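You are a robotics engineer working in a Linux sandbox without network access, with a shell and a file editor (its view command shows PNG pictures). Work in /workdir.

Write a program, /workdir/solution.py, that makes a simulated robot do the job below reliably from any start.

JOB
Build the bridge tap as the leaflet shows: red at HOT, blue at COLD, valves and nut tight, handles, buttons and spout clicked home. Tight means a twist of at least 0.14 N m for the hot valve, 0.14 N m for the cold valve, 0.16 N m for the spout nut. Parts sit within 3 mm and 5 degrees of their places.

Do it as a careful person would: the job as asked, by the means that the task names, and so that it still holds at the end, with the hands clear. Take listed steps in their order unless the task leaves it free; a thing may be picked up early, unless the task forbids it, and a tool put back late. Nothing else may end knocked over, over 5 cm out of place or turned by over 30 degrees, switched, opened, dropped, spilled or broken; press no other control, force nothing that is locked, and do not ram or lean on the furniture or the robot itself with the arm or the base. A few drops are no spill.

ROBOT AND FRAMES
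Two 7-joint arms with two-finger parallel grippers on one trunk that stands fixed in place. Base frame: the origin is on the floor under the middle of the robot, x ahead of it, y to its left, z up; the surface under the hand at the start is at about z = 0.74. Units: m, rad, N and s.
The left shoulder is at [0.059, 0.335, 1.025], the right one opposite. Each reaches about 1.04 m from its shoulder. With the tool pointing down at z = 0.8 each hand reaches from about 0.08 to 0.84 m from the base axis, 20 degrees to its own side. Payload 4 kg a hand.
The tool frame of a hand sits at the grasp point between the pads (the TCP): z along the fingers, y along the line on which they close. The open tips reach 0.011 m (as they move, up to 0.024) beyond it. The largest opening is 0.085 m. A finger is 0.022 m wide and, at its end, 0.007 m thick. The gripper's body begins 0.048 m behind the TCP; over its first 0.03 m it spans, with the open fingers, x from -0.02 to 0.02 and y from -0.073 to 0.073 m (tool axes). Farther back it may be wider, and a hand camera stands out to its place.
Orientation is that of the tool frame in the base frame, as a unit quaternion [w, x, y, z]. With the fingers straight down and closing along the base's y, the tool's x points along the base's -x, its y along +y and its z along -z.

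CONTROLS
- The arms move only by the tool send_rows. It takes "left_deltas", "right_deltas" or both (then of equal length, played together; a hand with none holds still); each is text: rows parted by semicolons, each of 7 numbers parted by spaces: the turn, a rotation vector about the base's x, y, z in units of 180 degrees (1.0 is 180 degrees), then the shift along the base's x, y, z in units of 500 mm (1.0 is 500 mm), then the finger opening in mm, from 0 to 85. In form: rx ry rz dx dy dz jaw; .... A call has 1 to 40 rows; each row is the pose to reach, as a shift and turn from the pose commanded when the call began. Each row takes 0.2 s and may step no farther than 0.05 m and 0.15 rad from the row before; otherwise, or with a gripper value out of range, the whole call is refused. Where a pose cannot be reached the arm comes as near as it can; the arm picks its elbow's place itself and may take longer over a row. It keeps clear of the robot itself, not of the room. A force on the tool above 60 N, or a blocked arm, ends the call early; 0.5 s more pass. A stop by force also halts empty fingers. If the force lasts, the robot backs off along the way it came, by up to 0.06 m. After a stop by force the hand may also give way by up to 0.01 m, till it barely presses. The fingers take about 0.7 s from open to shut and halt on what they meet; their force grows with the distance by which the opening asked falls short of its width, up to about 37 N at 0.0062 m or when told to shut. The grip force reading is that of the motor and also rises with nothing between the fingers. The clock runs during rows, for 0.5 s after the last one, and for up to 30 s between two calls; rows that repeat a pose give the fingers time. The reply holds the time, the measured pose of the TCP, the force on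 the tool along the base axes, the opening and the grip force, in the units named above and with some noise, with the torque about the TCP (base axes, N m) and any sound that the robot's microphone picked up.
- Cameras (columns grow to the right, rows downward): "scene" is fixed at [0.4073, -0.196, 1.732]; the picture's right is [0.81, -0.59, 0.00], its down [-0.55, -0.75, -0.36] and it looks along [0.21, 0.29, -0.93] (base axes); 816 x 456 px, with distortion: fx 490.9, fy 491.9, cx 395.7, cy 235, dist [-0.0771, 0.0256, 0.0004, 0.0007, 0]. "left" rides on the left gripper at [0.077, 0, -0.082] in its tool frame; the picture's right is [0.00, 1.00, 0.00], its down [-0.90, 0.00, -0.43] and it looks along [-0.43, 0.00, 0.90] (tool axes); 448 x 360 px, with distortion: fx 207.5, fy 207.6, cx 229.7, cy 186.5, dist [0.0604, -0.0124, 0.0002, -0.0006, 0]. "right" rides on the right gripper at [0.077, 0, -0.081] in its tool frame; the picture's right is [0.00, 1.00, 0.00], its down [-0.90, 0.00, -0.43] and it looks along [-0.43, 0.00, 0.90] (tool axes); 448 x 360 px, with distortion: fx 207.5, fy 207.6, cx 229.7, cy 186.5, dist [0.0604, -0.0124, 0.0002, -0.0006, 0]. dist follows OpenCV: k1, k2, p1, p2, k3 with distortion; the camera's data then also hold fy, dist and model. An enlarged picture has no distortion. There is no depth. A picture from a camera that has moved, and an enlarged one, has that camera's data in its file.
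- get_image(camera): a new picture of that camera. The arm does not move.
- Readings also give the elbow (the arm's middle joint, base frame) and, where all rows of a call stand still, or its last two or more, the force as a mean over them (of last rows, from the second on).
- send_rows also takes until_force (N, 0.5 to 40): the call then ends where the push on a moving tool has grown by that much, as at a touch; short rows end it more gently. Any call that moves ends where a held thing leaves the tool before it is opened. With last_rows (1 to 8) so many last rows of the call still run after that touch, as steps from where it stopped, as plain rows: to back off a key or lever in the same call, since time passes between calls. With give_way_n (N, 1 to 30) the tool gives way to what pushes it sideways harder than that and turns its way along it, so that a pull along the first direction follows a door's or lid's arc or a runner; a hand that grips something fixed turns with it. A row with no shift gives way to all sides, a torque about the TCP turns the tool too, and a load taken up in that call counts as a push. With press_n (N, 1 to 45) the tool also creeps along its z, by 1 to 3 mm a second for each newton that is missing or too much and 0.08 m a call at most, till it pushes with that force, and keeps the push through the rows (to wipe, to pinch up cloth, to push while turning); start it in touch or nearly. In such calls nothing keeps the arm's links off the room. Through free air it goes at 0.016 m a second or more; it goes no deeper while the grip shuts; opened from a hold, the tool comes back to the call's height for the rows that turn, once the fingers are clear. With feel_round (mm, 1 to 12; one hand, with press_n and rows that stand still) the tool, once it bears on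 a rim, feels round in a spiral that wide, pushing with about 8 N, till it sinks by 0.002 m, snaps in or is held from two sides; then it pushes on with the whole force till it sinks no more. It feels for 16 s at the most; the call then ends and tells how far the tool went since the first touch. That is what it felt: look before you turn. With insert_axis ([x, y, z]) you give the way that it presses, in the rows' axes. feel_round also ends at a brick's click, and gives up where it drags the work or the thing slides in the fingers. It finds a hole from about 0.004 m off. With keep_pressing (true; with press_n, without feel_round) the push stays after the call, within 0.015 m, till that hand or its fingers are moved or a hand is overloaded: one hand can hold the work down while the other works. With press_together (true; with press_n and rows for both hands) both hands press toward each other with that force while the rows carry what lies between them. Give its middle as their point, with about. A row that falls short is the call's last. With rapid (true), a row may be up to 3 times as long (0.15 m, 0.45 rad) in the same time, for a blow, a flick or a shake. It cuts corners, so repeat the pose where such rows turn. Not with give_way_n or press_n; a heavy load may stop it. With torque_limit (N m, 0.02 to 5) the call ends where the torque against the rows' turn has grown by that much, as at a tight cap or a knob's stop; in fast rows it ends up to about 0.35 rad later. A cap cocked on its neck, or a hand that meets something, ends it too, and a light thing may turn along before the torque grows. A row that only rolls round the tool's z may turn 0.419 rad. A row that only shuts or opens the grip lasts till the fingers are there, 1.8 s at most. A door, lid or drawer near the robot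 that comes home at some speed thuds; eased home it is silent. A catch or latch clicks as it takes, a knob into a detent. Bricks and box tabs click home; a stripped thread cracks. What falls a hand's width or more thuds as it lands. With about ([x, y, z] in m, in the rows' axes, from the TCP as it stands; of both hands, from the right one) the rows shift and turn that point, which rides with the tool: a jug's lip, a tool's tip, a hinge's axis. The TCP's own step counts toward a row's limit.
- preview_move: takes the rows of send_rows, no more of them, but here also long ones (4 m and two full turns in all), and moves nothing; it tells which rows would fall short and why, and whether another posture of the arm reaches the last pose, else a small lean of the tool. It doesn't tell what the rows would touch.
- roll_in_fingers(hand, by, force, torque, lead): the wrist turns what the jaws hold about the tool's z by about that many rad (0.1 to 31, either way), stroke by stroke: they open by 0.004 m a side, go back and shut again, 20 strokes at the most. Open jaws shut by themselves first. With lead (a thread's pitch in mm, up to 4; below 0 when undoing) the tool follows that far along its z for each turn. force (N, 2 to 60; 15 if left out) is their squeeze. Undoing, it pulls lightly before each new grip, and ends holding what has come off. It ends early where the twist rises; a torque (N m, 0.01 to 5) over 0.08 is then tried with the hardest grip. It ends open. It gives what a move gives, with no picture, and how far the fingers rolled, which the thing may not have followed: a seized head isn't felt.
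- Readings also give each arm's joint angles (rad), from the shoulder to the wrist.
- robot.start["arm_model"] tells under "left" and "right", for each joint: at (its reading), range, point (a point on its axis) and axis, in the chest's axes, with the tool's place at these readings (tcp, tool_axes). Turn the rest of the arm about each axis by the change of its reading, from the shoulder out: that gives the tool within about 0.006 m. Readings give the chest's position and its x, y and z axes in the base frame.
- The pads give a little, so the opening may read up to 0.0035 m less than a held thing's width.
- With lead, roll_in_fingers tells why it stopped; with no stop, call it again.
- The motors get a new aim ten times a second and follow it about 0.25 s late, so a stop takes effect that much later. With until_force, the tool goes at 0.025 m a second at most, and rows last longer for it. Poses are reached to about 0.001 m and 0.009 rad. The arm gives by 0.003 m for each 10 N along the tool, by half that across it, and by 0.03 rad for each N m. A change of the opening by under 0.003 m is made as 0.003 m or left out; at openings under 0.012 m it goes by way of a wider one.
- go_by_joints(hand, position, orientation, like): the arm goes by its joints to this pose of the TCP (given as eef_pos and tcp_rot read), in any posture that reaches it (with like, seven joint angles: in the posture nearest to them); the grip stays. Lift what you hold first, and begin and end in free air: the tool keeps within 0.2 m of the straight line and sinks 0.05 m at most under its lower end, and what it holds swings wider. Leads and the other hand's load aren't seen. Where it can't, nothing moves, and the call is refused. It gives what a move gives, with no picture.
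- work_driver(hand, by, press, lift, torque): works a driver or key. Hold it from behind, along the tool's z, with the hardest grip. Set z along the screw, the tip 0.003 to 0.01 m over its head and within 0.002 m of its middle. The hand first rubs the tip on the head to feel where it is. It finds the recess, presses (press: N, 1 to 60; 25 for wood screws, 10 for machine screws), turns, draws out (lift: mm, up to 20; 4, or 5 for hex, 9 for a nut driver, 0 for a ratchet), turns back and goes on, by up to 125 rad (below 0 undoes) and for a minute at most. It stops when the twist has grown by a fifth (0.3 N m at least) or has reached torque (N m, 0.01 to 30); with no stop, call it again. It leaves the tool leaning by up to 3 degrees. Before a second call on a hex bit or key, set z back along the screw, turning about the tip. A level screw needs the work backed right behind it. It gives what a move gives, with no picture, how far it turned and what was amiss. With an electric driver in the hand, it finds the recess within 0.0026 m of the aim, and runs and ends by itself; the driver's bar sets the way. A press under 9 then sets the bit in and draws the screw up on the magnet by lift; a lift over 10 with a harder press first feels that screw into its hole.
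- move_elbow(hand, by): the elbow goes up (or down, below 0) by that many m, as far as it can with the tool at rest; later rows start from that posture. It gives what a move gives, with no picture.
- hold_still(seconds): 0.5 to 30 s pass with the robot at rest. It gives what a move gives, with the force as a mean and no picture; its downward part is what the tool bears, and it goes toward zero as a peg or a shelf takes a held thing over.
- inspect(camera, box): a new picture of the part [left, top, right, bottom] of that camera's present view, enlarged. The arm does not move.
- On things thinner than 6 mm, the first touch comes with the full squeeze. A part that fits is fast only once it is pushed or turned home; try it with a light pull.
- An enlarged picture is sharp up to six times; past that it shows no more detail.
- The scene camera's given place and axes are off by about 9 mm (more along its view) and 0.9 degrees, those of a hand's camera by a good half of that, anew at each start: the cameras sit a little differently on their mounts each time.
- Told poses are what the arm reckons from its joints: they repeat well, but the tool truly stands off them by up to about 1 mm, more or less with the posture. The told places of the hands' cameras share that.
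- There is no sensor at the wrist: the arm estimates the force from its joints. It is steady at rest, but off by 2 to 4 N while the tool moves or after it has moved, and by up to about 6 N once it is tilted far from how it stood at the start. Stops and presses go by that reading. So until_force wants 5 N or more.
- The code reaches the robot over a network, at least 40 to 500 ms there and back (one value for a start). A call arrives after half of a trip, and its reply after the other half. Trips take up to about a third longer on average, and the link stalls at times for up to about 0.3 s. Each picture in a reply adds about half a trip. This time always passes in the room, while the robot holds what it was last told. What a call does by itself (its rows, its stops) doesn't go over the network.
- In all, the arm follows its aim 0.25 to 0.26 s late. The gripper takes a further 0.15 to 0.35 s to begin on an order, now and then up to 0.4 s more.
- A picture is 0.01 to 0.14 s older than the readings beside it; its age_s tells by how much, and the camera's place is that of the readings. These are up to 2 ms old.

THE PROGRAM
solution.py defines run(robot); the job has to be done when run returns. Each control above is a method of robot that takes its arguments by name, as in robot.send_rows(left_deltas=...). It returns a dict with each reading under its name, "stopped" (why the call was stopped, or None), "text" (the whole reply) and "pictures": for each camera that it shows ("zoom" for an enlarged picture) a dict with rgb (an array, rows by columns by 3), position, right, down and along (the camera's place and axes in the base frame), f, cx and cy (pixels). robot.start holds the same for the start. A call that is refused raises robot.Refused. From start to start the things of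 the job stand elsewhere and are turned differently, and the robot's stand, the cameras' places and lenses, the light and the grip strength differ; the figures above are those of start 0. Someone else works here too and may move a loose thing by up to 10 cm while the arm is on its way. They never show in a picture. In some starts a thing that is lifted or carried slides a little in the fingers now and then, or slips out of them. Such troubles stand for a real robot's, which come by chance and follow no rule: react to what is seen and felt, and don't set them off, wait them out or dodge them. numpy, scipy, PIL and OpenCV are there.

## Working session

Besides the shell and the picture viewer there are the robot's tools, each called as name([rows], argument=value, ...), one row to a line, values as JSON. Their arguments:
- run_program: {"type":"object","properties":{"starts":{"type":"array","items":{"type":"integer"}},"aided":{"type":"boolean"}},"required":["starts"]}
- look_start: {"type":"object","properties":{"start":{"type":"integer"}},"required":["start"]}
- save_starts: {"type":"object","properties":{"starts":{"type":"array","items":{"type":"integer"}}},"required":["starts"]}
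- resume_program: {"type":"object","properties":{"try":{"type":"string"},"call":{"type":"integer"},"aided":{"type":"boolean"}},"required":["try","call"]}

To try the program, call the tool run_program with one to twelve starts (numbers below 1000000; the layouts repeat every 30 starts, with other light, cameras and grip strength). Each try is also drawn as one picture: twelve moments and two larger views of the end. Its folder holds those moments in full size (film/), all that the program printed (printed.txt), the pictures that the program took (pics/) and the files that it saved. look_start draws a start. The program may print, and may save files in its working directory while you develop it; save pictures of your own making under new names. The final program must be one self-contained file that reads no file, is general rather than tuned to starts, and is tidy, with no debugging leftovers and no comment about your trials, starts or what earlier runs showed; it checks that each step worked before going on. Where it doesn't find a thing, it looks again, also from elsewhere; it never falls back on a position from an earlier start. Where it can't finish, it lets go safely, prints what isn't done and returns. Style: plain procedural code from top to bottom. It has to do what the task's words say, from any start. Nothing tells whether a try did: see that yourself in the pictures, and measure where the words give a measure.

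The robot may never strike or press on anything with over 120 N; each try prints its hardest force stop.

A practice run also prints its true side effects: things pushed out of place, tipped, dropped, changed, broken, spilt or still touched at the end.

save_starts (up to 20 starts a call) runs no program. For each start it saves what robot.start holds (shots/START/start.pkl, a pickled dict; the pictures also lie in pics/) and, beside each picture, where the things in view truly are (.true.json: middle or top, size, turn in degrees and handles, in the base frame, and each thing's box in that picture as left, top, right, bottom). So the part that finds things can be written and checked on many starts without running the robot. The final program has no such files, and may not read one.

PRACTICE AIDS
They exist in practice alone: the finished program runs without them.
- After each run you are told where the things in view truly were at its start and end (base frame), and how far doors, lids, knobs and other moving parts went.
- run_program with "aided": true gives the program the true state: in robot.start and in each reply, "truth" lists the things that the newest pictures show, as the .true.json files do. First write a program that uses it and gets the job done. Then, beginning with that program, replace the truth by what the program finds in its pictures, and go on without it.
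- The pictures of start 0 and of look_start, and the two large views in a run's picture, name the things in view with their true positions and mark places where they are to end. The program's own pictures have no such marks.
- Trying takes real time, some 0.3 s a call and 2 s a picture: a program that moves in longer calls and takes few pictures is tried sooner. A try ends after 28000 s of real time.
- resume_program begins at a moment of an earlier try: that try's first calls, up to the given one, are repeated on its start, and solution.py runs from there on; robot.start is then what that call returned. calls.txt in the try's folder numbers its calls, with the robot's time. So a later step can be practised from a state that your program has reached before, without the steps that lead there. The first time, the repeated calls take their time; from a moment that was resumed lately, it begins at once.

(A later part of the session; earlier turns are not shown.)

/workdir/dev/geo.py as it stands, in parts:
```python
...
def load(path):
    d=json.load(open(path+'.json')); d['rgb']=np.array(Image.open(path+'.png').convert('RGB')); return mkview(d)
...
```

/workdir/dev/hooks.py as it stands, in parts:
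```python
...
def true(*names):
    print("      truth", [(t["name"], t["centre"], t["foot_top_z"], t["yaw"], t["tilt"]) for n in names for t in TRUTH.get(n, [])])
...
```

```bash
cd /workdir; cat dev/p6_steps.py dev/hooks.py dev/x3.py dev/dv.py
```

```text
# ---------------------------------------------------------------- taking and setting in

def holding(hand, kind):
    low, high = KINDS[kind]["width"]
    return low < reading(hand, "grip_width") < high


def small_turns(kind, reach):
    return np.arange(-reach, reach + 0.01, 0.04) if kind in SYMMETRY else [0]


def middle_seen(kind):
    """The point of a part to look at from the fingers."""
    return np.array([0, 0, KINDS[kind]["floor"] + 0.004])


def close_look(hand, part):
    """Measure a loose part from near by; tells whether it is there."""
    kind, pose = part["kind"], part["pose"]
    view = look(hand, place(pose, middle_seen(kind)), 0.045)
    quality, pose = measure(view, SHAPES[kind], spun(pose, small_turns(kind, 0.2)), 0.015, holder(kind, pose))
    if quality > GOOD_FIT:
        part["pose"] = pose
    return quality > GOOD_FIT


def grasp(hand, part, grip):
    """Come up to a part along the tool's axis, measure it, and close the fingers on it."""
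    kind = part["kind"]
    away = standoff(kind, grip)
    use(hand)
    travel(hand, within_reach(hand, backed(part["pose"] @ grip, away)), open_width(kind))
    if not close_look(hand, part):
        return False
    pose = part["pose"] @ grip
    if not go_exactly(hand, backed(pose, away - 0.012), pose):
        go(hand, backed(pose, away))
        return False
    nudge(hand, opening=0)
    part["held"] = np.linalg.inv(tool_pose(hand)) @ part["pose"]
    part["held"][1, 3] = 0
    return holding(hand, kind)


def sight_site(hand, part, carried):
    """Measure where the part's site stands, as this hand sees it past the part; tells whether it shows."""
    shape, pose = built_at(part["side"])
    view = look(hand, place(pose, middle_of(shape)), 0.04)
    others = [(SHAPES[part["kind"]], carried)]
    quality, found, _ = fit(view, shape, best_of(view, shape, [pose], 0.012, others=others)[1], LEVEL, others)
    if quality > 0.4:
        STATE["tap"] = shifted(STATE["tap"], found[:3, 3] - pose[:3, 3])
    return quality > 0.4


def sight_held(hand, part):
    """Measure how the part sits in the fingers; tells whether it is still there."""
    kind = part["kind"]
    if not holding(hand, kind):
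        return False
    view = look(hand, place(tool_pose(hand) @ part["held"], middle_seen(kind)), 0.036)
    tool = view["fingers"][0]
    expected = tool @ part["held"]
    pose = best_of(view, SHAPES[kind], spun(expected, small_turns(kind, 0.16)), 0.008, level=False)[1]
    quality, pose, _ = fit(view, SHAPES[kind], pose, [0.002, 0.002, 0.002, 0.1, 0.1, 0.1], prior=expected)
    if quality > GOOD_FIT:
        part["held"] = np.linalg.inv(tool) @ pose
    return quality > GOOD_FIT


def hover_pose(part, spin, height):
    return spun(shifted(on_tap(part, "entry"), height * UP), [spin])[0] @ np.linalg.inv(part["held"])


def foot_height(hand, part):
    return (tool_pose(hand) @ part["held"])[2, 3] - STATE["tap"][2, 3]


def set_in(hand, part):
    """Carry the held part to its site and lower it until it rests there."""
    sizes = KINDS[part["kind"]]
    spin = best_delivery(hand, part, np.linalg.inv(part["held"]), obstacles(part))[1]
    near = hover_pose(part, spin, 0.025)
    travel(hand, within_reach(hand, shifted(near, turn(heading(near) * UP) @ [-0.045, 0, 0])), step=0.035, load=part)
    if not sight_held(hand, part) or not sight_site(hand, part, tool_pose(hand) @ part["held"]):
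        return False
    go(hand, hover_pose(part, spin, 0.012), hover_pose(part, spin, 0.008), step=0.025)
    if not sight_held(hand, part) or not go_exactly(hand, hover_pose(part, spin, 0.003), within=0.7 * MM):
        return False
    low_enough = min(sizes["rest"] + 0.003, (sizes["rest"] + sizes["entry"]) / 2)
    rows = int(6 + (sizes["entry"] - sizes["rest"]) / 0.003)
    part["clicked"] = press(hand, 8, rows)
    if foot_height(hand, part) > low_enough:
        reply = nudge(hand, rows=5, press_n=10, insert_axis=[0, 0, -1], feel_round=3)
        part["clicked"] = clicked(reply) or press(hand, 8, rows)
    return foot_height(hand, part) < low_enough


def let_go(hand, part):
    """Open the fingers and draw them back along the tool's axis."""
    unload(hand)
    nudge(hand, opening=open_width(part["kind"]))
    go(hand, backed(STATE[hand]["aim"], standoff(part["kind"], np.linalg.inv(part["held"]))), step=0.025)


def sight_placed(part, height):
    """Look at a part on the tap; gives its pose where it stands upright at its site at about that height."""
    kind, expected = part["kind"], on_tap(part, height)
    hand = nearest_hand(expected[:3, 3])
    use(hand)
    reach = np.linalg.norm(SKINS[kind][:, :2], axis=1).max()
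    centre = place(expected, SKINS[kind].mean(0))
    travel(hand, viewpoint(hand, centre, 0.14 + reach, lean=3 * reach))
    sight_site(hand, part, expected)
    view = look(hand, centre, 0.6 * reach + 0.025)
    poses = [pose for rise in np.arange(-0.009, 0.0091, 0.0015)
             for pose in spun(shifted(on_tap(part, height), rise * UP), small_turns(kind, 0.28))]
    others = [built_at(part["side"])]
    pose = best_of(view, SHAPES[kind], poses, 0, others=others)[1]
    quality, pose, _ = fit(view, SHAPES[kind], pose, [0.0001, 0.0001, 0.005, 0.001, 0.001, 0.1], others)
    return pose if quality > GOOD_FIT else None


# ================================================================ DEV ONLY
import pickle, time, traceback, inspect as _inspect
np.set_printoptions(suppress=True, linewidth=200, precision=4)
LOG = []
TRUTH = {}
_act, _look, _fit, _measure, _identify = act, look, fit, measure, identify
def callers(skip=2):
    return [f.name for f in traceback.extract_stack()[:-skip] if f.filename == __file__ or "solution" in f.filename]
def act(control, **arguments):
    reply = _act(control, **arguments)
    STATE["calls"] = STATE.get("calls", 0) + 1
    seen = {}
    for t in reply.get("truth", None) or []:
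        seen.setdefault(t["name"], []).append(t)
    TRUTH.update(seen)
    extra = {k: v for k, v in reply.items() if not k.startswith(("left", "right", "chest", "stopped in")) and k not in ("text", "pictures", "truth", "clock") and v is not None}
    if extra and control not in ("inspect", "get_image"):
        print("   !", STATE["calls"], reply.get("clock"), callers()[-3:], str(extra)[:200])
    LOG.append(dict(n=STATE["calls"], control=control, arguments=arguments, truth=reply.get("truth"), tag=callers(),
                    reply={k: v for k, v in reply.items() if k not in ("pictures", "truth", "text")},
                    aims={h: STATE[h]["aim"].copy() for h in HANDS}))
    return reply
def look(hand, point, radius):
    view = _look(hand, point, radius)
    LOG[-1].update(hand=hand, point=np.array(point), mount=np.array(STATE[hand]["mount"]), fingers=view["fingers"], told=view["told"],
                   tap=STATE["tap"].copy(), fits=[], parts=[dict(p) for p in STATE["parts"]])
    view["n"] = STATE["calls"]
    return view
def kind_of(shape):
    return next((k for k, s in SHAPES.items() if s[0] is shape[0]), "site")
def note(tag, view, kind, quality, pose):
    LOG[view["n"] - 1]["fits"].append((tag, kind, quality, pose))
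    print("  %-12s #%d %.0fs %-6s q %.2f" % (tag, view["n"], STATE["readings"].get("clock", 0), kind, quality), (pose[:3, 3] * 1e3).round(1), "tilt", np.degrees(pose[:2, 2]).round(1),
          "up %.2f yaw %.1f" % (pose[2, 2], np.degrees(bearing(pose[:3, 0]))), nearest_true(kind, pose))
NAMES = {"shroud": "valve shroud", "ring": "bearing ring", "nut": "spout nut", "spout": "swivel spout", "site": "tap body", "boss": "tap body"}
def nearest_true(kind, pose):
    ts = [t for n, l in TRUTH.items() for t in l if n == NAMES.get(kind) or (kind not in NAMES and n.endswith(kind))]
    if not ts: return ""
    t = min(ts, key=lambda t: np.linalg.norm(np.array(t["centre"][:2]) - pose[:2, 3]))
    return "| true %s foot %s yaw %s tilt %s" % (t["centre"], t["foot_top_z"][0], t["yaw"], t["tilt"])
def fit(view, shape, pose, spread, others=(), prior=None):
    r = _fit(view, shape, pose, spread, others, prior)
    c = callers()[-1]
    if c not in ("_measure", "measure", "measure_body"): note(c, view, kind_of(shape), r[0], r[1])
    return r
def measure(view, shape, poses, reach, others=()):
    r = _measure(view, shape, poses, reach, others)
    c = callers()[-1]
    if c == "identify": STATE.setdefault("ids", []).append("%s %.2f" % (kind_of(shape), r[0]))
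    else: note(c, view, kind_of(shape), *r)
    return r
def identify(view, point):
    STATE["ids"] = []
    r = _identify(view, point)
    note("identify", view, r[1], r[0], r[2]); print("       ", STATE["ids"], colour_of(view, r[1], r[2]))
    return r
def brief(hand, tag=""):
    r = STATE["readings"]
    print(tag, "#%d" % STATE["calls"], r.get("clock"), hand, r[hand + "_eef_pos"], "F", r[hand + "_force"], "T", r[hand + "_wrist_torque"], "w", r[hand + "_grip_width"], "q", np.round(r[hand + "_joint angles"], 2))
def true(*names):
    print("      truth", [(t["name"], t["centre"], t["foot_top_z"], t["yaw"], t["tilt"]) for n in names for t in TRUTH.get(n, [])])
_press = press
def press(hand, force, rows=5):
    r = _press(hand, force, rows)
    held = [p for p in STATE["parts"] if "held" in p and not p["fitted"]]
    brief(hand, "  press %d %s foot %s" % (force, r, ["%.1f" % (foot_height(hand, p) / MM) for p in held[-1:]]))
    return r
def dump():
    pickle.dump(dict(log=LOG, state={k: v for k, v in STATE.items() if k not in ("robot", "readings")}), open("log.pkl", "wb"))
def checkpoint(name):
    print("CHECKPOINT", name, STATE["calls"])
    pickle.dump({k: v for k, v in STATE.items() if k != "robot"}, open("state_%s.pkl" % name, "wb"))
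def restore(robot, path):
    STATE.clear(); STATE.update(pickle.load(open(path, "rb"))); STATE["robot"] = robot; STATE["readings"].update(robot.start); STATE["calls"] = 0
def begin(robot):
    STATE.clear()
    STATE.update(robot=robot, readings=dict(robot.start), busy=None, fixtures=[], tap=frame((0, 0, TABLE)),
                 parts=[{"kind": kind, "side": side, "pose": None, "fitted": False} for kind, side in LEAFLET])
    for hand in HANDS:
        STATE[hand] = describe_hand(robot.start, hand)
def run(robot):
    try:
        begin(robot)
        for hand in HANDS:
            unwind(hand)
        print("tap", find_tap(), STATE["tap"][:3, 3], STATE["sites"])
        print(calibrate(), [STATE[h]["mount"] * 1e3 for h in HANDS], STATE["tap"][:3, 3], bearing(STATE["tap"][:3, 0]))
        find_parts()
        print([(p["kind"], p["side"], None if p["pose"] is None else p["pose"][:3, 3].round(4).tolist()) for p in STATE["parts"]])
        checkpoint("survey")
        for part in STATE["parts"][4:6]:
            hand, grip = plan_grasp(part)
            if not grasp(hand, part, grip): return print("no grasp")
            go(hand, shifted(STATE[hand]["aim"], 0.04 * UP), step=0.02)
            if not set_in(hand, part): return print("not in")
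            let_go(hand, part)
            part["pose"] = on_tap(part, "rest")
            sight_placed(part, "rest")
            part["fitted"] = part["kind"] == "ring"
        checkpoint("nut")
    finally:
        dump()
"""offline helpers"""
import json,pickle,sys,glob,time
from PIL import Image
for _f in sorted(glob.glob('/workdir/dev/p[0-9]_*.py')): exec(open(_f).read())
np.set_printoptions(suppress=True,linewidth=190,precision=4)
def loadpic(path):
    d=json.load(open(path+'.json')); d['rgb']=np.array(Image.open(path+'.png').convert('RGB')); return d
def loadrun(name):
    d=pickle.load(open(f'/workdir/runs/{name}/log.pkl','rb'))
    pics=sorted(glob.glob(f'/workdir/runs/{name}/pics/*_zoom.json'))
    ins=[e for e in d['log'] if e['control']=='inspect']
    pics=pics[len(pics)-len(ins):]
    for e,p in zip(ins,pics): e['path']=p[:-5]
    d['by']={e['n']:e for e in d['log']}; d['looks']=ins
    return d
def viewof(e,mount=None):
    v=make_view(loadpic(e['path']),e['told'],e['mount'] if mount is None else mount,e.get('fingers')); v['n']=e['n']; return v
def draw(view,items,scale=2,others=(),text=None):
    im=cv2.resize(np.clip(view['rgb'],0,255).astype(np.uint8),None,fx=scale,fy=scale,interpolation=cv2.INTER_CUBIC)
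    for shape,pose in items:
        p,t=outline(view,shape,pose,others,pixels=5)
        for u,v in project(view,place(pose,p)):
            if abs(u)<5000 and abs(v)<5000: cv2.circle(im,(int(round((u+.5)*scale-.5)),int(round((v+.5)*scale-.5))),1 if scale>1 else 0,(0,255,0),-1)
    if text is not None: cv2.putText(im,str(text),(3,14),0,0.5,(255,255,0),1)
    return im
def sheet(ims,cols,path='/workdir/pics/a.png'):
    h=max(i.shape[0] for i in ims); w=max(i.shape[1] for i in ims); rows=(len(ims)+cols-1)//cols
    m=np.zeros((rows*h,cols*w,3),np.uint8)
    for k,i in enumerate(ims): m[(k//cols)*h:(k//cols)*h+i.shape[0],(k%cols)*w:(k%cols)*w+i.shape[1]]=i
    Image.fromarray(m).save(path)
```

```bash
cd /workdir; cat dev/old/p6_steps.py; cat runs/014_start6/printed.txt; ls runs/014_start6 runs/014_start6/film
```

```text
# ---------------------------------------------------------------- taking and setting in

STROKE = 4 * np.pi / 3
PITCH = 1.5 * MM
GUIDE = {"valve": 0, "shroud": 1, "ring": 0, "nut": 0, "handle": 1, "button": 3, "spout": 2}


def holding(hand, kind):
    low, high = KINDS[kind]["width"]
    return low < reading(hand, "grip_width") < high


def close_look(hand, part):
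    """Measure a standing part from near by; tells whether it is there."""
    shape, pose = SHAPES[part["kind"]], part["pose"]
    view = look(hand, place(pose, middle_of(shape)), KINDS[part["kind"]]["radius"] + 0.022)
    others = STATE["holders"]
    turns = np.arange(-0.3, 0.31, 0.1) if part["kind"] == "handle" else [0]
    score, pose = best_of(view, shape, [pose @ frame(axes=turn(a * UP)) for a in turns], 0.015, others=others)
    pose, quality, _ = fit([view], shape, pose, LEVEL, others)
    report("close", view, part, pose, score, quality)
    if quality > 0.4:
        part["pose"] = pose
    return quality > 0.4


def take(part):
    """Pick up an upright part; gives the hand that holds it."""
    kind = part["kind"]
    hand, azimuth, lean = plan_grasp(part)
    print("plan", kind, part["side"], hand, round(azimuth, 2), round(lean, 2))
    opening = KINDS[kind]["width"][1] + 0.012
    use(hand)
    above = KINDS[kind]["height"] - KINDS[kind]["floor"] + 0.02
    travel(hand, within_reach(hand, shifted(grasp_pose(kind, part["pose"], azimuth, lean), above * UP)), opening)
    if not close_look(hand, part):
        return None
    grasp = grasp_pose(kind, part["pose"], azimuth, lean)
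    go(hand, within_reach(hand, shifted(grasp, (above - 0.012) * UP)), grasp, step=0.02)
    settle(hand, grasp)
    nudge(hand, opening=0)
    part["held"] = np.linalg.inv(tool_pose(hand)) @ part["pose"]
    part["held"][1, 3] = 0
    brief(hand, "grip")
    nudge(hand, 0.035 * UP, rows=3)
    return hand if holding(hand, kind) else None


def sight_site(hand, part):
    """Measure where the part's site on the tap stands, as this hand sees it."""
    built = built_at(part["side"])
    shape, pose = built[GUIDE[part["kind"]]]
    others = [item for item in built if item[0] is not shape]
    view = look(hand, on_tap(part, "entry")[:3, 3], 0.04)
    others.append((SHAPES[part["kind"]], view["fingers"][0] @ part["held"]))
    score, found = best_of(view, shape, [pose], 0.012, others=others)
    found, quality, _ = fit([view], shape, found, LEVEL, others)
    report("site", view, None, found, score, quality)
    if quality > 0.4:
        STATE["tap"] = shifted(STATE["tap"], found[:3, 3] - pose[:3, 3])
    return quality > 0.4


def sight_held(hand, part):
    """Measure how the part sits in the fingers."""
    shape = SHAPES[part["kind"]]
    view = look(hand, place(tool_pose(hand) @ part["held"], KINDS[part["kind"]]["height"] / 2 * UP), 0.034)
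    tool = view["fingers"][0]
    score, pose = best_of(view, shape, [tool @ part["held"]], 0.008, level=False)
    pose, quality, _ = fit([view], shape, pose, [0.002, 0.002, 0.002, 0.1, 0.1, 0.1], prior=tool @ part["held"])
    held = np.linalg.inv(tool) @ pose
    report("held", view, part, pose, score, quality, (held[:3, 3] - part["held"][:3, 3]) / MM, np.degrees(rotation_vector(held[:3, :3] @ part["held"][:3, :3].T)))
    if quality > 0.4:
        part["held"] = held
    return quality > 0.4


def hover_pose(part, angle):
    target = shifted(on_tap(part, "entry"), 0.005 * UP) @ frame(axes=turn(angle * UP))
    return target @ np.linalg.inv(part["held"])


def foot_height(hand, part):
    return (tool_pose(hand) @ part["held"])[2, 3] - STATE["tap"][2, 3]


def set_in(hand, part):
    """Carry the held part to its site and lower it until it rests."""
    kind = KINDS[part["kind"]]
    angle = best_delivery(hand, part, part["held"])[1]
    hover = hover_pose(part, angle)
    back = turn(heading(hover) * UP) @ [-0.045, 0, 0.02]
    travel(hand, within_reach(hand, shifted(hover, back)), step=0.035, load=part)
    if not holding(hand, part["kind"]) or not sight_site(hand, part):
        return False
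    go(hand, shifted(hover_pose(part, angle), 0.006 * UP), hover_pose(part, angle), step=0.025)
    if not holding(hand, part["kind"]) or not sight_held(hand, part):
        return False
    settle(hand, hover_pose(part, angle))
    brief(hand, "hover"); true(NAME(part), "tap body")
    depth = kind["entry"] + 0.005 - kind["rest"]
    press(hand, 8, int(5 + depth / 0.003))
    brief(hand, "pressed %.1f" % (foot_height(hand, part) / MM)); true(NAME(part), "tap body")
    if foot_height(hand, part) > kind["rest"] + 0.003:
        nudge(hand, rows=5, press_n=10, insert_axis=[0, 0, -1], feel_round=3)
        press(hand, 8, int(5 + depth / 0.003))
        brief(hand, "felt %.1f" % (foot_height(hand, part) / MM)); true(NAME(part), "tap body")
    return foot_height(hand, part) < kind["rest"] + 0.003


def unload(hand):
    """Take back the push that a press has left in the arm."""
    for _ in range(3):
        force = reading(hand, "force")[2]
        if force < 4:
            return
        nudge(hand, min(force - 2, 40) * 0.0005 * UP)


def let_go(hand, part, rise=0.03):
    unload(hand)
    opening = KINDS[part["kind"]]["width"][1] + 0.01
    send(hand, [((0, 0, 0), (0, 0, 0), opening), ((0, 0, 0), rise / 2 * UP, opening), ((0, 0, 0), rise * UP, opening)])


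def screw_home(part, hand):
    """Turn a part that rests on its thread clockwise, stroke by stroke, until it is tight."""
    kind = KINDS[part["kind"]]
    opening, sunk = kind["width"][1] + 0.008, 0.0
    pose = on_tap(part, "rest")
    azimuth = outward(hand, pose[:3, 3]) + STROKE / 2
    for stroke in range(12):
        grip = grasp_pose(part["kind"], shifted(pose, -sunk * UP), azimuth, 0)
        here = tool_pose(hand)
        back = wrap(azimuth - heading(here) - 2.5) + 2.5
        rows = int(2 + abs(back) / 0.4)
        shift = grip[:3, 3] - here[:3, 3]
        send(hand, [((0, 0, 0), (0, 0, 0), opening)] + [(back * t * UP, shift * t, opening) for t in np.arange(1, rows + 1) / rows])
        settle(hand, grip, 0.6 * MM)
        free = reading(hand, "wrist_torque")[2]
        sink = min(PITCH * STROKE / (2 * np.pi), kind["rest"] - kind["seat"] - sunk)
        rows = [((0, 0, 0), (0, 0, 0), 0)] + [(-STROKE * t * UP, -(sink + (stroke == 0) * 0.002) * t * UP, 0) for t in np.arange(1, 12) / 11]
        reply = send(hand, rows, torque_limit=0.45)
        sunk += sink
        brief(hand, "stroke %d" % stroke); true(NAME(part), "tap body")
        if reply["stopped"]:
            for _ in range(6):
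                nudge(hand, spin=-0.025 * UP)
                print("    torque", reading(hand, "wrist_torque")[2], free, round(heading(tool_pose(hand)), 3))
                if reading(hand, "wrist_torque")[2] - free > 0.45:
                    true(NAME(part), "tap body")
                    nudge(hand, spin=0.02 * UP)
                    return True
    return False


def nearest_hand(point):
    return min(HANDS, key=lambda hand: np.linalg.norm(point - STATE[hand]["shoulder"]) - 0.02 * (hand == STATE.get("busy")))
  find_tap     #8 17s boss   q 0.71 [659.5   3.7 752.4] tilt [ 0.3 -0. ] up 1.00 yaw 0.2 | true [0.665, 0.0, 0.792] foot 0.751 yaw -90.0 tilt 0
tap True [0.6595 0.0037 0.7524] {'red': (0, 0.075, 0), 'blue': (0, -0.075, 0), None: (0, 0, 0)}
True [array([-2.8268, -0.6896, 10.4148,  0.4246, -1.4991, -1.4001]), array([ 4.8582,  0.3228,  2.5058,  6.6997, -0.1851, -4.0214])] [ 0.6649 -0.0003  0.751 ] -0.002768274395625185
  identify     #35 57s ring   q 0.78 [755.1 269.4 751. ] tilt [-0. -0.] up 1.00 yaw 0.0 | true [0.755, 0.27, 0.755] foot 0.751 yaw -90.0 tilt 0
        ['valve 0.19', 'shroud 0.45', 'ring 0.78', 'nut 0.43', 'handle 0.15', 'button 0.29', 'spout 0.31'] None
  identify     #36 57s button q 0.98 [715.  179.6 765.6] tilt [ 0.5 -0.7] up 1.00 yaw 0.0 | true [0.715, 0.18, 0.775] foot 0.767 yaw -90.0 tilt 0
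        ['valve 0.31', 'shroud 0.13', 'ring 0.09', 'nut 0.23', 'handle 0.22', 'button 0.98', 'spout 0.21'] blue
  identify     #37 57s valve  q 0.75 [594.9 179.7 753. ] tilt [-0. -0.] up 1.00 yaw 0.0 | true [0.595, 0.18, 0.783] foot 0.753 yaw -90.0 tilt 0
        ['valve 0.75', 'shroud 0.18', 'ring 0.16', 'nut 0.15', 'handle 0.41', 'button 0.47', 'spout 0.35'] blue
  identify     #38 57s valve  q 0.94 [659.8 179.5 753. ] tilt [ 0. -0.] up 1.00 yaw -0.0 | true [0.66, 0.18, 0.783] foot 0.753 yaw -90.0 tilt 0
        ['valve 0.94', 'shroud 0.15', 'ring 0.18', 'nut 0.16', 'handle 0.41', 'button 0.45', 'spout 0.75'] red
  identify     #39 57s shroud q 0.90 [675.  269.7 751. ] tilt [-0.  0.] up 1.00 yaw 0.0 | true [0.675, 0.27, 0.763] foot 0.751 yaw -90.0 tilt 0
        ['valve 0.21', 'shroud 0.90', 'ring 0.25', 'nut 0.50', 'handle 0.17', 'button 0.15', 'spout 0.13'] None
  identify     #40 57s shroud q 0.86 [594.8 269.8 751. ] tilt [-0.  0.] up 1.00 yaw -0.0 | true [0.595, 0.27, 0.763] foot 0.751 yaw -90.0 tilt 0
        ['valve 0.17', 'shroud 0.86', 'ring 0.19', 'nut 0.48', 'handle 0.11', 'button 0.09', 'spout 0.09'] None
  identify     #41 57s button q 0.85 [764.9 179.3 767. ] tilt [ 0. -0.] up 1.00 yaw -0.0 | true [0.765, 0.18, 0.775] foot 0.767 yaw -90.0 tilt 0
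        ['valve 0.38', 'shroud 0.11', 'ring 0.12', 'nut 0.12', 'handle 0.26', 'button 0.85', 'spout 0.23'] red
  identify     #48 65s nut    q 0.89 [ 569.5 -185.6  754.3] tilt [ 0.3 -0.3] up 1.00 yaw 0.0 | true [0.57, -0.185, 0.759] foot 0.751 yaw -90.0 tilt 0
        ['valve 0.51', 'shroud 0.57', 'ring 0.33', 'nut 0.89', 'handle 0.18', 'button 0.53', 'spout 0.25'] None
  identify     #49 65s handle q 0.81 [ 594.5 -280.3  751. ] tilt [0. 0.] up 1.00 yaw -0.0 | true [0.595, -0.28, 0.764] foot 0.751 yaw -90.0 tilt 0
        ['valve 0.21', 'shroud 0.20', 'ring 0.23', 'nut 0.17', 'handle 0.81', 'button 0.52', 'spout 0.20'] red
  identify     #50 65s spout  q 0.77 [ 819.4 -129.2  749.4] tilt [0.1 1.9] up 1.00 yaw 0.0 | true [0.82, -0.074, 0.828] foot 0.748 yaw 180.0 tilt 2
        ['valve 0.24', 'shroud 0.15', 'ring 0.16', 'nut 0.16', 'handle 0.30', 'button 0.36', 'spout 0.77'] None
  identify     #51 65s handle q 0.80 [ 694.3 -279.7  751. ] tilt [-0.  0.] up 1.00 yaw 0.0 | true [0.695, -0.28, 0.764] foot 0.751 yaw -70.0 tilt 0
        ['valve 0.21', 'shroud 0.18', 'ring 0.12', 'nut 0.17', 'handle 0.80', 'button 0.20', 'spout 0.22'] blue
  find_turn    #53 69s handle q 0.83 [ 694.4 -279.9  751. ] tilt [-0.  0.] up 1.00 yaw 21.3 | true [0.695, -0.28, 0.764] foot 0.751 yaw -70.0 tilt 0
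  find_turn    #55 71s handle q 0.79 [ 593.8 -280.1  751. ] tilt [ 0. -0.] up 1.00 yaw -0.3 | true [0.595, -0.28, 0.764] foot 0.751 yaw -90.0 tilt 0
  find_turn    #57 75s spout  q 0.58 [ 818.5 -129.9  749.4] tilt [0.1 1.9] up 1.00 yaw 90.0 | true [0.82, -0.074, 0.828] foot 0.748 yaw 180.0 tilt 2
[('valve', 'red', [0.6598, 0.1795, 0.753]), ('valve', 'blue', [0.5949, 0.1797, 0.753]), ('shroud', 'blue', [0.675, 0.2697, 0.751]), ('shroud', 'red', [0.5948, 0.2698, 0.751]), ('ring', None, [0.7551, 0.2694, 0.751]), ('nut', None, [0.5695, -0.1856, 0.7543]), ('handle', 'blue', [0.6944, -0.2799, 0.751]), ('handle', 'red', [0.5938, -0.2801, 0.751]), ('button', 'blue', [0.715, 0.1796, 0.7656]), ('button', 'red', [0.7649, 0.1793, 0.767]), ('spout', None, [0.8185, -0.1299, 0.7494])]
CHECKPOINT survey 57
  close_look   #60 81s ring   q 0.82 [754.8 269.5 751. ] tilt [ 0. -0.] up 1.00 yaw 0.0 | true [0.755, 0.27, 0.755] foot 0.751 yaw -90.0 tilt 0
  sight_held   #65 88s ring   q 0.78 [626.4  21.  859.8] tilt [-0.4  0.1] up 1.00 yaw -30.5 | true [0.626, 0.021, 0.863] foot 0.859 yaw -120.0 tilt 0
  sight_site   #66 88s boss   q 0.74 [664.8  -0.5 751. ] tilt [-0.  0.] up 1.00 yaw -0.2 | true [0.665, 0.0, 0.792] foot 0.751 yaw -90.0 tilt 0
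  sight_held   #68 90s ring   q 0.82 [664.4  -0.6 842.3] tilt [-0. -0.] up 1.00 yaw -30.4 | true [0.665, 0.0, 0.846] foot 0.842 yaw -120.0 tilt 0
  press 8 False foot ['66.6'] #70 94.1 left [0.6647, -0.0002, 0.8413] F [-1.1, 0.4, 7.5] T [0.03, -0.04, 0.23] w 0.0422 q [ 0.5   1.13  0.02  0.61 -0.02  1.4   0.04]
  sight_site   #75 99s boss   q 0.64 [664.6  -0.4 751. ] tilt [-0. -0.] up 1.00 yaw -0.2 | true [0.665, 0.0, 0.792] foot 0.751 yaw -90.0 tilt 0
  sight_placed #76 99s ring   q 0.41 [664.4  -0.6 815.4] tilt [-0.  0.] up 1.00 yaw -0.2 | true [0.665, 0.0, 0.821] foot 0.817 yaw -120.0 tilt 0
  close_look   #79 106s nut    q 0.90 [ 569.6 -185.2  752.2] tilt [ 0.1 -0.3] up 1.00 yaw -0.0 | true [0.57, -0.185, 0.759] foot 0.751 yaw -90.0 tilt 0
  sight_held   #84 112s nut    q 0.88 [624.8 -23.7 858.7] tilt [0.4 0.1] up 1.00 yaw 14.7 | true [0.625, -0.024, 0.866] foot 0.858 yaw -75.0 tilt 0
  sight_site   #85 112s site   q 0.75 [663.8  -0.1 751. ] tilt [ 0. -0.] up 1.00 yaw -0.2 | true [0.665, 0.0, 0.792] foot 0.751 yaw -90.0 tilt 0
  sight_held   #87 114s nut    q 0.89 [664.6   0.  842.4] tilt [ 0.1 -0.1] up 1.00 yaw 14.7 | true [0.665, 0.0, 0.85] foot 0.842 yaw -75.0 tilt 0
  press 8 False foot ['80.1'] #89 117.2 right [0.6646, 0.0003, 0.8587] F [-0.7, -1.8, 7.7] T [-0.03, 0.15, -0.06] w 0.0395 q [ 0.36  1.16 -0.59  0.6   0.53  1.47 -0.16]
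  sight_site   #94 122s site   q 0.52 [663.9  -0.2 751. ] tilt [0. 0.] up 1.00 yaw -0.2 | true [0.665, 0.0, 0.792] foot 0.751 yaw -90.0 tilt 0
  sight_placed #95 122s nut    q 0.79 [664.2  -0.3 831.8] tilt [0. 0.] up 1.00 yaw -0.2 | true [0.665, 0.0, 0.839] foot 0.831 yaw -75.0 tilt 0
CHECKPOINT nut 95
runs/014_start6:
calls.txt
film
film.png
log.pkl
pics
printed.txt
solution.py
state_nut.pkl
state_survey.pkl

runs/014_start6/film:
00_0s.png
01_14s.png
02_24s.png
03_39s.png
04_50s.png
05_63s.png
06_69s.png
07_81s.png
08_94s.png
09_106s.png
10_112s.png
11_122s.png
```

View /workdir/runs/014_start6/film.png

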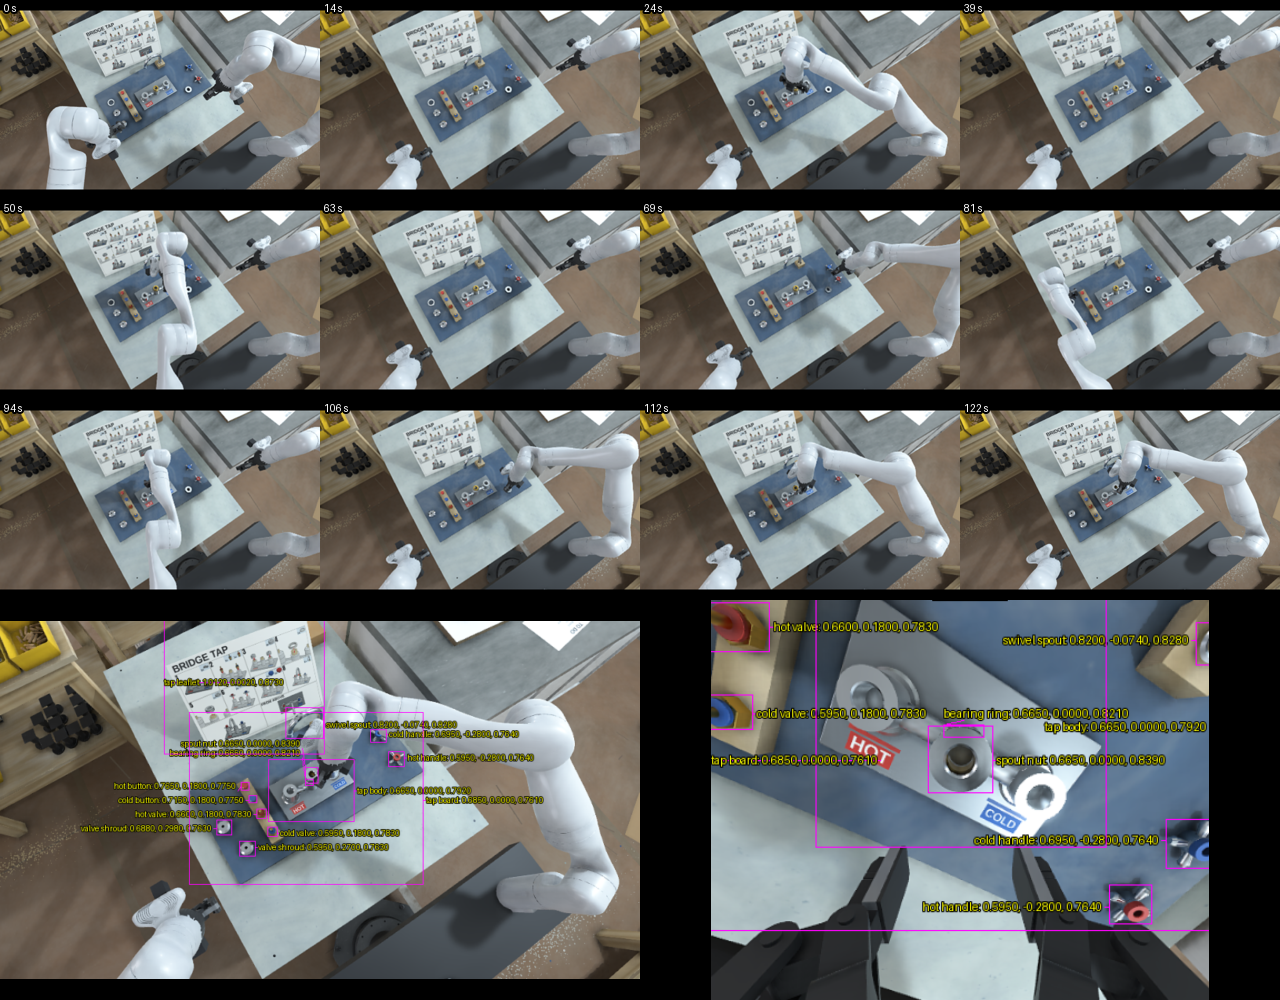

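View /workdir/start0/pics/000_scene.png

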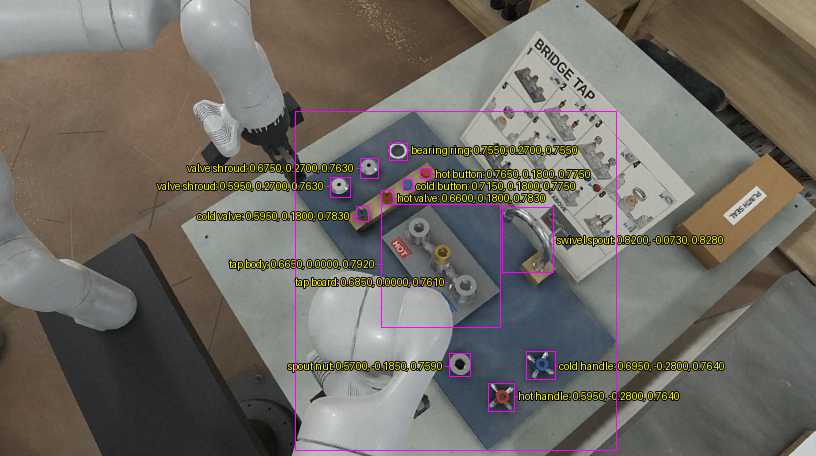

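```bash
cd /workdir; python3 - <<'E'
import json,glob
for s in range(30):
    for f in sorted(glob.glob(f'shots/{s}/pics/*scene*.true.json')):
        d=json.load(open(f))
        th=d if isinstance(d,list) else d.get('things',d)
        print(s,[(t['name'],t['centre'],t['yaw']) for t in th if t['name'] not in ('hot valve','cold valve','valve shroud','bearing ring','spout nut','hot handle','cold handle','hot button','cold button','tap board')])
E
python3 - <<'E'
import json,glob
d=json.load(open(glob.glob('/workdir/shots/0/pics/*scene*.true.json')[0]))
for t in (d if isinstance(d,list) else d.get('things',d)): print(t)
E
```

```text
0 [('swivel spout', [0.82, -0.073, 0.828], 180.0), ('tap body', [0.665, 0.0, 0.792], -90.0)]
1 [('swivel spout', [0.82, -0.074, 0.828], 180.0), ('tap body', [0.665, 0.0, 0.792], -90.0)]
2 [('swivel spout', [0.82, -0.073, 0.828], 180.0), ('tap body', [0.665, 0.0, 0.792], -90.0)]
3 [('swivel spout', [0.82, -0.074, 0.828], 180.0), ('tap body', [0.665, 0.0, 0.792], -90.0)]
4 [('swivel spout', [0.82, -0.073, 0.828], 180.0), ('tap body', [0.665, 0.0, 0.792], -90.0)]
5 [('swivel spout', [0.82, -0.074, 0.828], 180.0), ('tap body', [0.665, 0.0, 0.792], -90.0)]
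6 [('swivel spout', [0.82, -0.074, 0.828], 180.0), ('tap body', [0.665, 0.0, 0.792], -90.0)]
7 [('swivel spout', [0.82, -0.074, 0.828], 180.0), ('tap body', [0.665, 0.0, 0.792], -90.0)]
8 [('swivel spout', [0.82, -0.074, 0.828], 180.0), ('tap body', [0.665, 0.0, 0.792], -90.0)]
9 [('swivel spout', [0.82, -0.074, 0.828], 180.0), ('tap body', [0.665, 0.0, 0.792], -90.0)]
10 [('swivel spout', [0.82, -0.074, 0.828], 180.0), ('tap body', [0.665, 0.0, 0.792], -90.0)]
11 [('swivel spout', [0.82, -0.074, 0.828], 180.0), ('tap body', [0.665, 0.0, 0.792], -90.0)]
12 [('swivel spout', [0.82, -0.074, 0.828], 180.0), ('tap body', [0.665, 0.0, 0.792], -90.0)]
13 [('swivel spout', [0.82, -0.074, 0.828], 180.0), ('tap body', [0.665, 0.0, 0.792], -90.0)]
14 [('swivel spout', [0.82, -0.074, 0.828], 180.0), ('tap body', [0.665, 0.0, 0.792], -90.0)]
15 [('swivel spout', [0.82, -0.074, 0.828], 180.0), ('tap body', [0.665, 0.0, 0.792], -90.0)]
16 [('swivel spout', [0.82, -0.074, 0.828], 180.0), ('tap body', [0.665, 0.0, 0.792], -90.0)]
17 [('swivel spout', [0.82, -0.074, 0.828], 180.0), ('tap body', [0.665, 0.0, 0.792], -90.0)]
18 [('swivel spout', [0.82, -0.074, 0.828], 180.0), ('tap body', [0.665, 0.0, 0.792], -90.0)]
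19 [('swivel spout', [0.82, -0.074, 0.828], 180.0), ('tap body', [0.665, 0.0, 0.792], -90.0)]
20 [('swivel spout', [0.82, -0.073, 0.828], 180.0), ('tap body', [0.665, 0.0, 0.792], -90.0)]
21 [('swivel spout', [0.82, -0.074, 0.828], 180.0), ('tap body', [0.665, 0.0, 0.792], -90.0)]
22 [('swivel spout', [0.82, -0.074, 0.828], 180.0), ('tap body', [0.665, 0.0, 0.792], -90.0)]
23 [('swivel spout', [0.82, -0.074, 0.828], 180.0), ('tap body', [0.665, 0.0, 0.792], -90.0)]
24 [('swivel spout', [0.82, -0.073, 0.828], 180.0), ('tap body', [0.665, 0.0, 0.792], -90.0)]
25 [('swivel spout', [0.82, -0.074, 0.828], 180.0), ('tap body', [0.665, 0.0, 0.792], -90.0)]
26 [('swivel spout', [0.82, -0.074, 0.828], 180.0), ('tap body', [0.665, 0.0, 0.792], -90.0)]
27 [('swivel spout', [0.82, -0.074, 0.828], 180.0), ('tap body', [0.665, 0.0, 0.792], -90.0)]
28 [('swivel spout', [0.82, -0.073, 0.828], 180.0), ('tap body', [0.665, 0.0, 0.792], -90.0)]
29 [('swivel spout', [0.82, -0.074, 0.828], 180.0), ('tap body', [0.665, 0.0, 0.792], -90.0)]
{'name': 'valve shroud', 'centre': [0.595, 0.27, 0.763], 'size': [0.041, 0.041, 0.024], 'yaw': -90.0, 'tilt': 0, 'foot_top_z': [0.751, 0.775], 'box': [330, 177, 350, 197]}
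{'name': 'valve shroud', 'centre': [0.675, 0.27, 0.763], 'size': [0.041, 0.041, 0.024], 'yaw': -90.0, 'tilt': 0, 'foot_top_z': [0.751, 0.775], 'box': [360, 158, 378, 178]}
{'name': 'bearing ring', 'centre': [0.755, 0.27, 0.755], 'size': [0.042, 0.042, 0.008], 'yaw': -90.0, 'tilt': 0, 'foot_top_z': [0.751, 0.759], 'box': [389, 143, 407, 160]}
{'name': 'hot valve', 'centre': [0.66, 0.18, 0.783], 'size': [0.027, 0.023, 0.06], 'yaw': -90.0, 'tilt': 0, 'foot_top_z': [0.753, 0.813], 'box': [381, 190, 393, 204]}
{'name': 'hot handle', 'centre': [0.595, -0.28, 0.764], 'size': [0.058, 0.058, 0.026], 'yaw': -90.0, 'tilt': 0, 'foot_top_z': [0.751, 0.777], 'box': [488, 383, 514, 411]}
{'name': 'hot button', 'centre': [0.765, 0.18, 0.775], 'size': [0.022, 0.022, 0.016], 'yaw': -90.0, 'tilt': 0, 'foot_top_z': [0.767, 0.783], 'box': [420, 168, 431, 178]}
{'name': 'cold valve', 'centre': [0.595, 0.18, 0.783], 'size': [0.027, 0.023, 0.06], 'yaw': -90.0, 'tilt': 0, 'foot_top_z': [0.753, 0.813], 'box': [356, 206, 368, 221]}
{'name': 'cold handle', 'centre': [0.695, -0.28, 0.764], 'size': [0.058, 0.058, 0.026], 'yaw': -70.0, 'tilt': 0, 'foot_top_z': [0.751, 0.777], 'box': [526, 351, 555, 379]}
{'name': 'cold button', 'centre': [0.715, 0.18, 0.775], 'size': [0.022, 0.022, 0.016], 'yaw': -90.0, 'tilt': 0, 'foot_top_z': [0.767, 0.783], 'box': [403, 179, 412, 190]}
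{'name': 'spout nut', 'centre': [0.57, -0.185, 0.759], 'size': [0.041, 0.041, 0.016], 'yaw': -90.0, 'tilt': 0, 'foot_top_z': [0.751, 0.767], 'box': [449, 353, 470, 376]}
{'name': 'swivel spout', 'centre': [0.82, -0.073, 0.828], 'size': [0.025, 0.134, 0.155], 'yaw': 180.0, 'tilt': 2, 'foot_top_z': [0.748, 0.908], 'box': [502, 207, 553, 272]}
{'name': 'tap body', 'centre': [0.665, 0.0, 0.792], 'size': [0.24, 0.13, 0.083], 'yaw': -90.0, 'tilt': 0, 'foot_top_z': [0.751, 0.834], 'box': [381, 204, 500, 327]}
{'name': 'tap board', 'centre': [0.685, 0.0, 0.761], 'size': [0.68, 0.34, 0.042], 'yaw': -90.0, 'tilt': 0, 'foot_top_z': [0.74, 0.782], 'box': [295, 111, 616, 450]}
```

```bash
cd /workdir; ls pics | head -50; cat dev/t8.py dev/refine.py; cat dev/old/x2.py 2>/dev/null | head -100
```

```text
a.png
b.png
m0.png
m1.png
m2.png
r_button.png
r_handle.png
r_nut.png
r_ring.png
r_shroud.png
r_valve.png
exec(open('/workdir/dev/dv.py').read())
st=pickle.load(open('/workdir/shots/0/start.pkl','rb'))
STATE.update(readings=dict(st),busy='left',fixtures=[],tap=frame([.665,0,.751]),sites={'red':(0,.075,0),'blue':(0,-.075,0),None:(0,0,0)})
for h in HANDS: STATE[h]=describe_hand(st,h)
where = {("valve", "red"): (0.66, 0.18, 0), ("valve", "blue"): (0.595, 0.18, 0), ("shroud", "red"): (0.675, 0.27, 0), ("shroud", "blue"): (0.595, 0.27, 0),
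 ("ring", None): (0.755, 0.27, 0), ("nut", None): (0.57, -0.185, 0), ("handle", "red"): (0.595, -0.28, 0), ("handle", "blue"): (0.695, -0.28, 0.35),
 ("button", "red"): (0.765, 0.18, 0), ("button", "blue"): (0.715, 0.18, 0), ("spout", None): (0.82, -0.129, np.pi / 2)}
STATE['parts']=[dict(kind=k,side=s,fitted=False,pose=frame([*where[k,s][:2],.751+KINDS[k]['stored']],turn(where[k,s][2]*UP))) for k,s in LEAFLET]
for p in STATE['parts']:
    STATE['fixtures']+=[place(pose,skin(sh)) for sh,pose in holder(p['kind'],p['pose'])]
if __name__=='__main__':
  print(len(obstacles()))
  for p in STATE['parts']:
    t=time.time(); hand,grip=plan_grasp(p); g=p['pose']@grip; c,spin=best_delivery(hand,p,grip,obstacles(p)); dl=spun(on_tap(p,'rest'),[spin])[0]@grip
    print(p['kind'],p['side'],hand,'lean %.2f heading %.2f twist %.2f -> heading %.2f twist %.2f cost %.2f standoff %.3f'%(np.arccos(-grip[2,2]),heading(g),twist(hand,g),heading(dl),twist(hand,dl),c,standoff(p['kind'],grip)),g[:3,3],dl[:3,3],'%.2fs'%(time.time()-t))
    p['fitted']=True
exec(open('/workdir/dev/dv.py').read())
def handle(p):
    sp=[(0,0),(p['r0'],0),(p['r1'],p['l1']),(p['r2'],18),(0,18)]
    return [lathe([(p['ri'],p['hb']),(12,p['hb']),(12,26),(p['rc'],26),(p['ri'],p['hc'])]),lathe([(4.3,0),(p['rh'],0),(p['rh'],p['hb']),(4.3,p['hb'])])]+[lathe(sp,(p['L']*x,p['L']*y,p['z']),(-x,-y,0)) for x,y in ((1,0),(0,1),(-1,0),(0,-1))]
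def nut(p): return [lathe([(p['rb'],0),(p['ro'],0),(p['ro'],16),(p['rc'],16),(p['ri'],p['hc']),(p['ri'],p['hl']),(p['rb'],p['hl'])])]
def ring(p): return [lathe([(p['rc'],0),(21,0),(21,8),(p['rc'],8),(p['ri'],8-p['c']),(p['ri'],p['c'])])]
def shroud(p): return [lathe([(0,0),(20.5,0),(20.5,p['h']),(p['rt'],24),(p['ri'],24),(p['ri'],p['hl']),(0,p['hl'])])]
def button(p): return [lathe([(0,0),(p['rp'],0),(p['rp'],p['hp']),(11,p['hp']),(11,p['h']),(p['rt'],16),(0,16)])]
def valve(p): return [lathe([(0,p['h1']),(p['rd'],p['h1']),(p['rd'],p['h2']),(0,p['h2'])]),lathe([(0,p['h2']),(4,p['h2']),(4,p['h3']),(p['rt'],60),(0,60)]),lathe([(0,0),(p['rf'],0),(p['rf'],20),(0,20)]),rod(13,(0,0,20),(0,0,p['h1']),rims=False,walls=False)]
P=dict(handle=dict(r0=3.3,r1=5.2,l1=4,r2=4,ri=5.1,hb=18,rc=6.5,hc=25,rh=11.5,L=29,z=11.7),
 nut=dict(rb=16,ro=20.3,rc=11.2,ri=9.1,hc=14.8,hl=12),ring=dict(rc=16.6,ri=15.4,c=1),shroud=dict(h=18.5,rt=15,ri=4.7,hl=22),
 button=dict(rp=4.8,hp=6,h=14,rt=9),valve=dict(h1=35,h2=38,rd=10.4,h3=59,rt=3,rf=8.7))
def smooth(v,shape,pose,others):
    pts,t=outline(v,shape,pose,others,pixels=2); uv,al,ac=image_normals(v,pose,pts,t); s=in_picture(v,uv)
    off,f=nearest_edges(v,uv[s],al[s],ac[s],3)
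    return (f*(np.exp(-.5*(off/.8)**2)+np.exp(-.5*(off/2)**2))/2).mean()
def refine(make,p,data,rounds=(.5,.3,.15)):
    for step in rounds:
        shape=make(p)
        for it in data:
            it[1],it[4],_=fit([it[0]],shape,it[1],it[2],it[3])
        print(step,{k:round(v,2) for k,v in p.items()},np.round([it[4] for it in data],2),flush=True)
        for k in p:
            def sc(x):
                s=make({**p,k:x}); return np.mean([smooth(it[0],s,it[1],it[3]) for it in data])
            xs=p[k]+step*np.array([0,-1,1,-2,2]); ss=np.array([sc(x) for x in xs]); ss[0]+=.0005
            p[k]=xs[ss.argmax()]
    print({k:round(v,2) for k,v in p.items()})
if __name__=='__main__':
  runs=[loadrun(n) for n in ('013_start3','013_start4')]
  for kind in sys.argv[1:]:
    make=globals()[kind]; p=P[kind]; data=[]
    for d in runs:
        for e in d['looks']:
            if e.get('kind')==kind and e['what'] in ('close','held'):
                v=viewof(e); pose=e['found']; others=d['state']['holders'] if e['what']=='close' else []
                if kind=='handle': pose=best_of(v,make(p),[pose@frame(axes=turn(a*UP)) for a in np.arange(-.15,.151,.025)],.002,level=False)[1]
                data.append([v,pose,[.002]*3+[.005 if e['what']=='close' else .05]*2+[.1],others,0])
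    print(kind); refine(make,p,data,(.5,.4,.3,.15,.1))
    sheet([draw(it[0],[(make(p),it[1])],2,others=it[3]) for it in data[:4]],2,'/workdir/pics/r_%s.png'%kind)
def begin(robot):
    STATE.clear()
    STATE.update(robot=robot, readings=dict(robot.start))
    for hand in HANDS:
        STATE[hand] = describe_hand(robot.start, hand)
    STATE["parts"] = [dict(kind=k, side=s, pose=None, fitted=False) for k, s in LEAFLET]
    STATE["tap"] = frame([0.668, 0.004, 0.748])
    STATE["fixtures"] = [(frame([0.68, 0.18, 0]), (0.11, 0.02), 0, 0.773)]
    STATE["holders"] = []
def truth_survey():
    z = STATE["tap"][2, 3]
    where = {("valve", "red"): (0.66, 0.18, 0), ("valve", "blue"): (0.595, 0.18, 0), ("shroud", "red"): (0.675, 0.27, 0), ("shroud", "blue"): (0.595, 0.27, 0),
             ("ring", None): (0.755, 0.27, 0), ("nut", None): (0.57, -0.185, 0), ("handle", "red"): (0.595, -0.28, 0), ("handle", "blue"): (0.695, -0.28, 0.35),
             ("button", "red"): (0.765, 0.18, 0), ("button", "blue"): (0.715, 0.18, 0), ("spout", None): (0.82, -0.129, np.pi / 2)}
    for p in STATE["parts"]:
        x, y, a = where[p["kind"], p["side"]]
        p["pose"] = frame([x, y, z + KINDS[p["kind"]]["stored"]], turn(a * UP))
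        if p["kind"] in ("valve", "button"):
            STATE["holders"].append(([rod(30, (0, 0, 0), (0, 0, 22))], frame([x, y, z])))
def truth_update(part):
    t = min(TRUTH[NAME(part)], key=lambda t: np.linalg.norm(np.array(t["centre"]) - part["pose"][:3, 3]))
    print("  TRUE", t)
    if t["tilt"] < 10 and part["kind"] != "spout":
        part["pose"] = frame([*t["centre"][:2], t["foot_top_z"][0]], turn(np.radians(t["yaw"]) * UP))
        return True
def run(robot):
    try:
        begin(robot)
        for hand in HANDS:
            pose = rest_pose(hand)
            act("go_by_joints", hand=hand, position=list(pose[:3, 3]), orientation=list(np.roll(Rotation.from_matrix(pose[:3, :3]).as_quat(), 1)), like=EASY_POSTURE)
        print(calibrate(), [STATE[h]["mount"] * 1e3 for h in HANDS], STATE["tap"][:3, 3])
        truth_survey()
        for part in STATE["parts"][:-1]:
            ok = False
            for attempt in range(3):
                hand = take(part)
                if hand and set_in(hand, part):
                    ok = True
                    break
                print("FAILED", part["kind"], part["side"], hand)
                if hand and holding(hand, part["kind"]):
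                    nudge(hand, 0.03 * UP, rows=2)
                    if set_in(hand, part):
                        ok = True
                        break
                    return
                act("get_image", camera="scene")
                if not truth_update(part):
                    return
            if not ok:
                return
            if part["kind"] in ("valve", "nut"):
                STATE["busy"] = hand
                own = nearest_hand(on_tap(part, "rest")[:3, 3])
                if own != hand or tool_pose(hand)[2, 2] > -0.9995:
                    let_go(hand, part, 0.045)
                    part["fitted"] = True
                    use(own)
                    grip = grasp_pose(part["kind"], on_tap(part, "rest"), outward(own, on_tap(part, "rest")[:3, 3]), 0)
                    travel(own, shifted(grip, 0.045 * UP), 0.05)
                    shape, pose = SHAPES[part["kind"]], on_tap(part, "rest")
                    view = look(own, place(pose, middle_of(shape)), 0.035)
                    others = built_at(part["side"])[:-1]
                    score, found = best_of(view, shape, [pose], 0.008, others=others)
                    found, quality, _ = fit([view], shape, found, LEVEL, others)
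                    report("resting", view, part, found, score, quality)
                    STATE["tap"] = shifted(STATE["tap"], found[:3, 3] - pose[:3, 3])
                    go(own, grasp_pose(part["kind"], on_tap(part, "rest"), outward(own, pose[:3, 3]), 0), step=0.02)
                else:
                    unload(hand)
                hand = own
                print("screwed", screw_home(part, hand))
            if part["kind"] in ("handle", "button"):
                for f in (15, 25, 35, 45):
                    heard = press(hand, f, 6)
                    brief(hand, "push %d %.1f" % (f, foot_height(hand, part) / MM)); true(NAME(part), "tap body")
                    if heard:
                        break
            let_go(hand, part, 0.045)
            part["fitted"] = True
            view = look(hand, on_tap(part, "seat")[:3, 3] + 0.01 * UP, 0.04)
            report("after", view, part, on_tap(part, "seat"), 0, 0)
        for hand in HANDS:
            park(hand)
    finally:
        dump()
```

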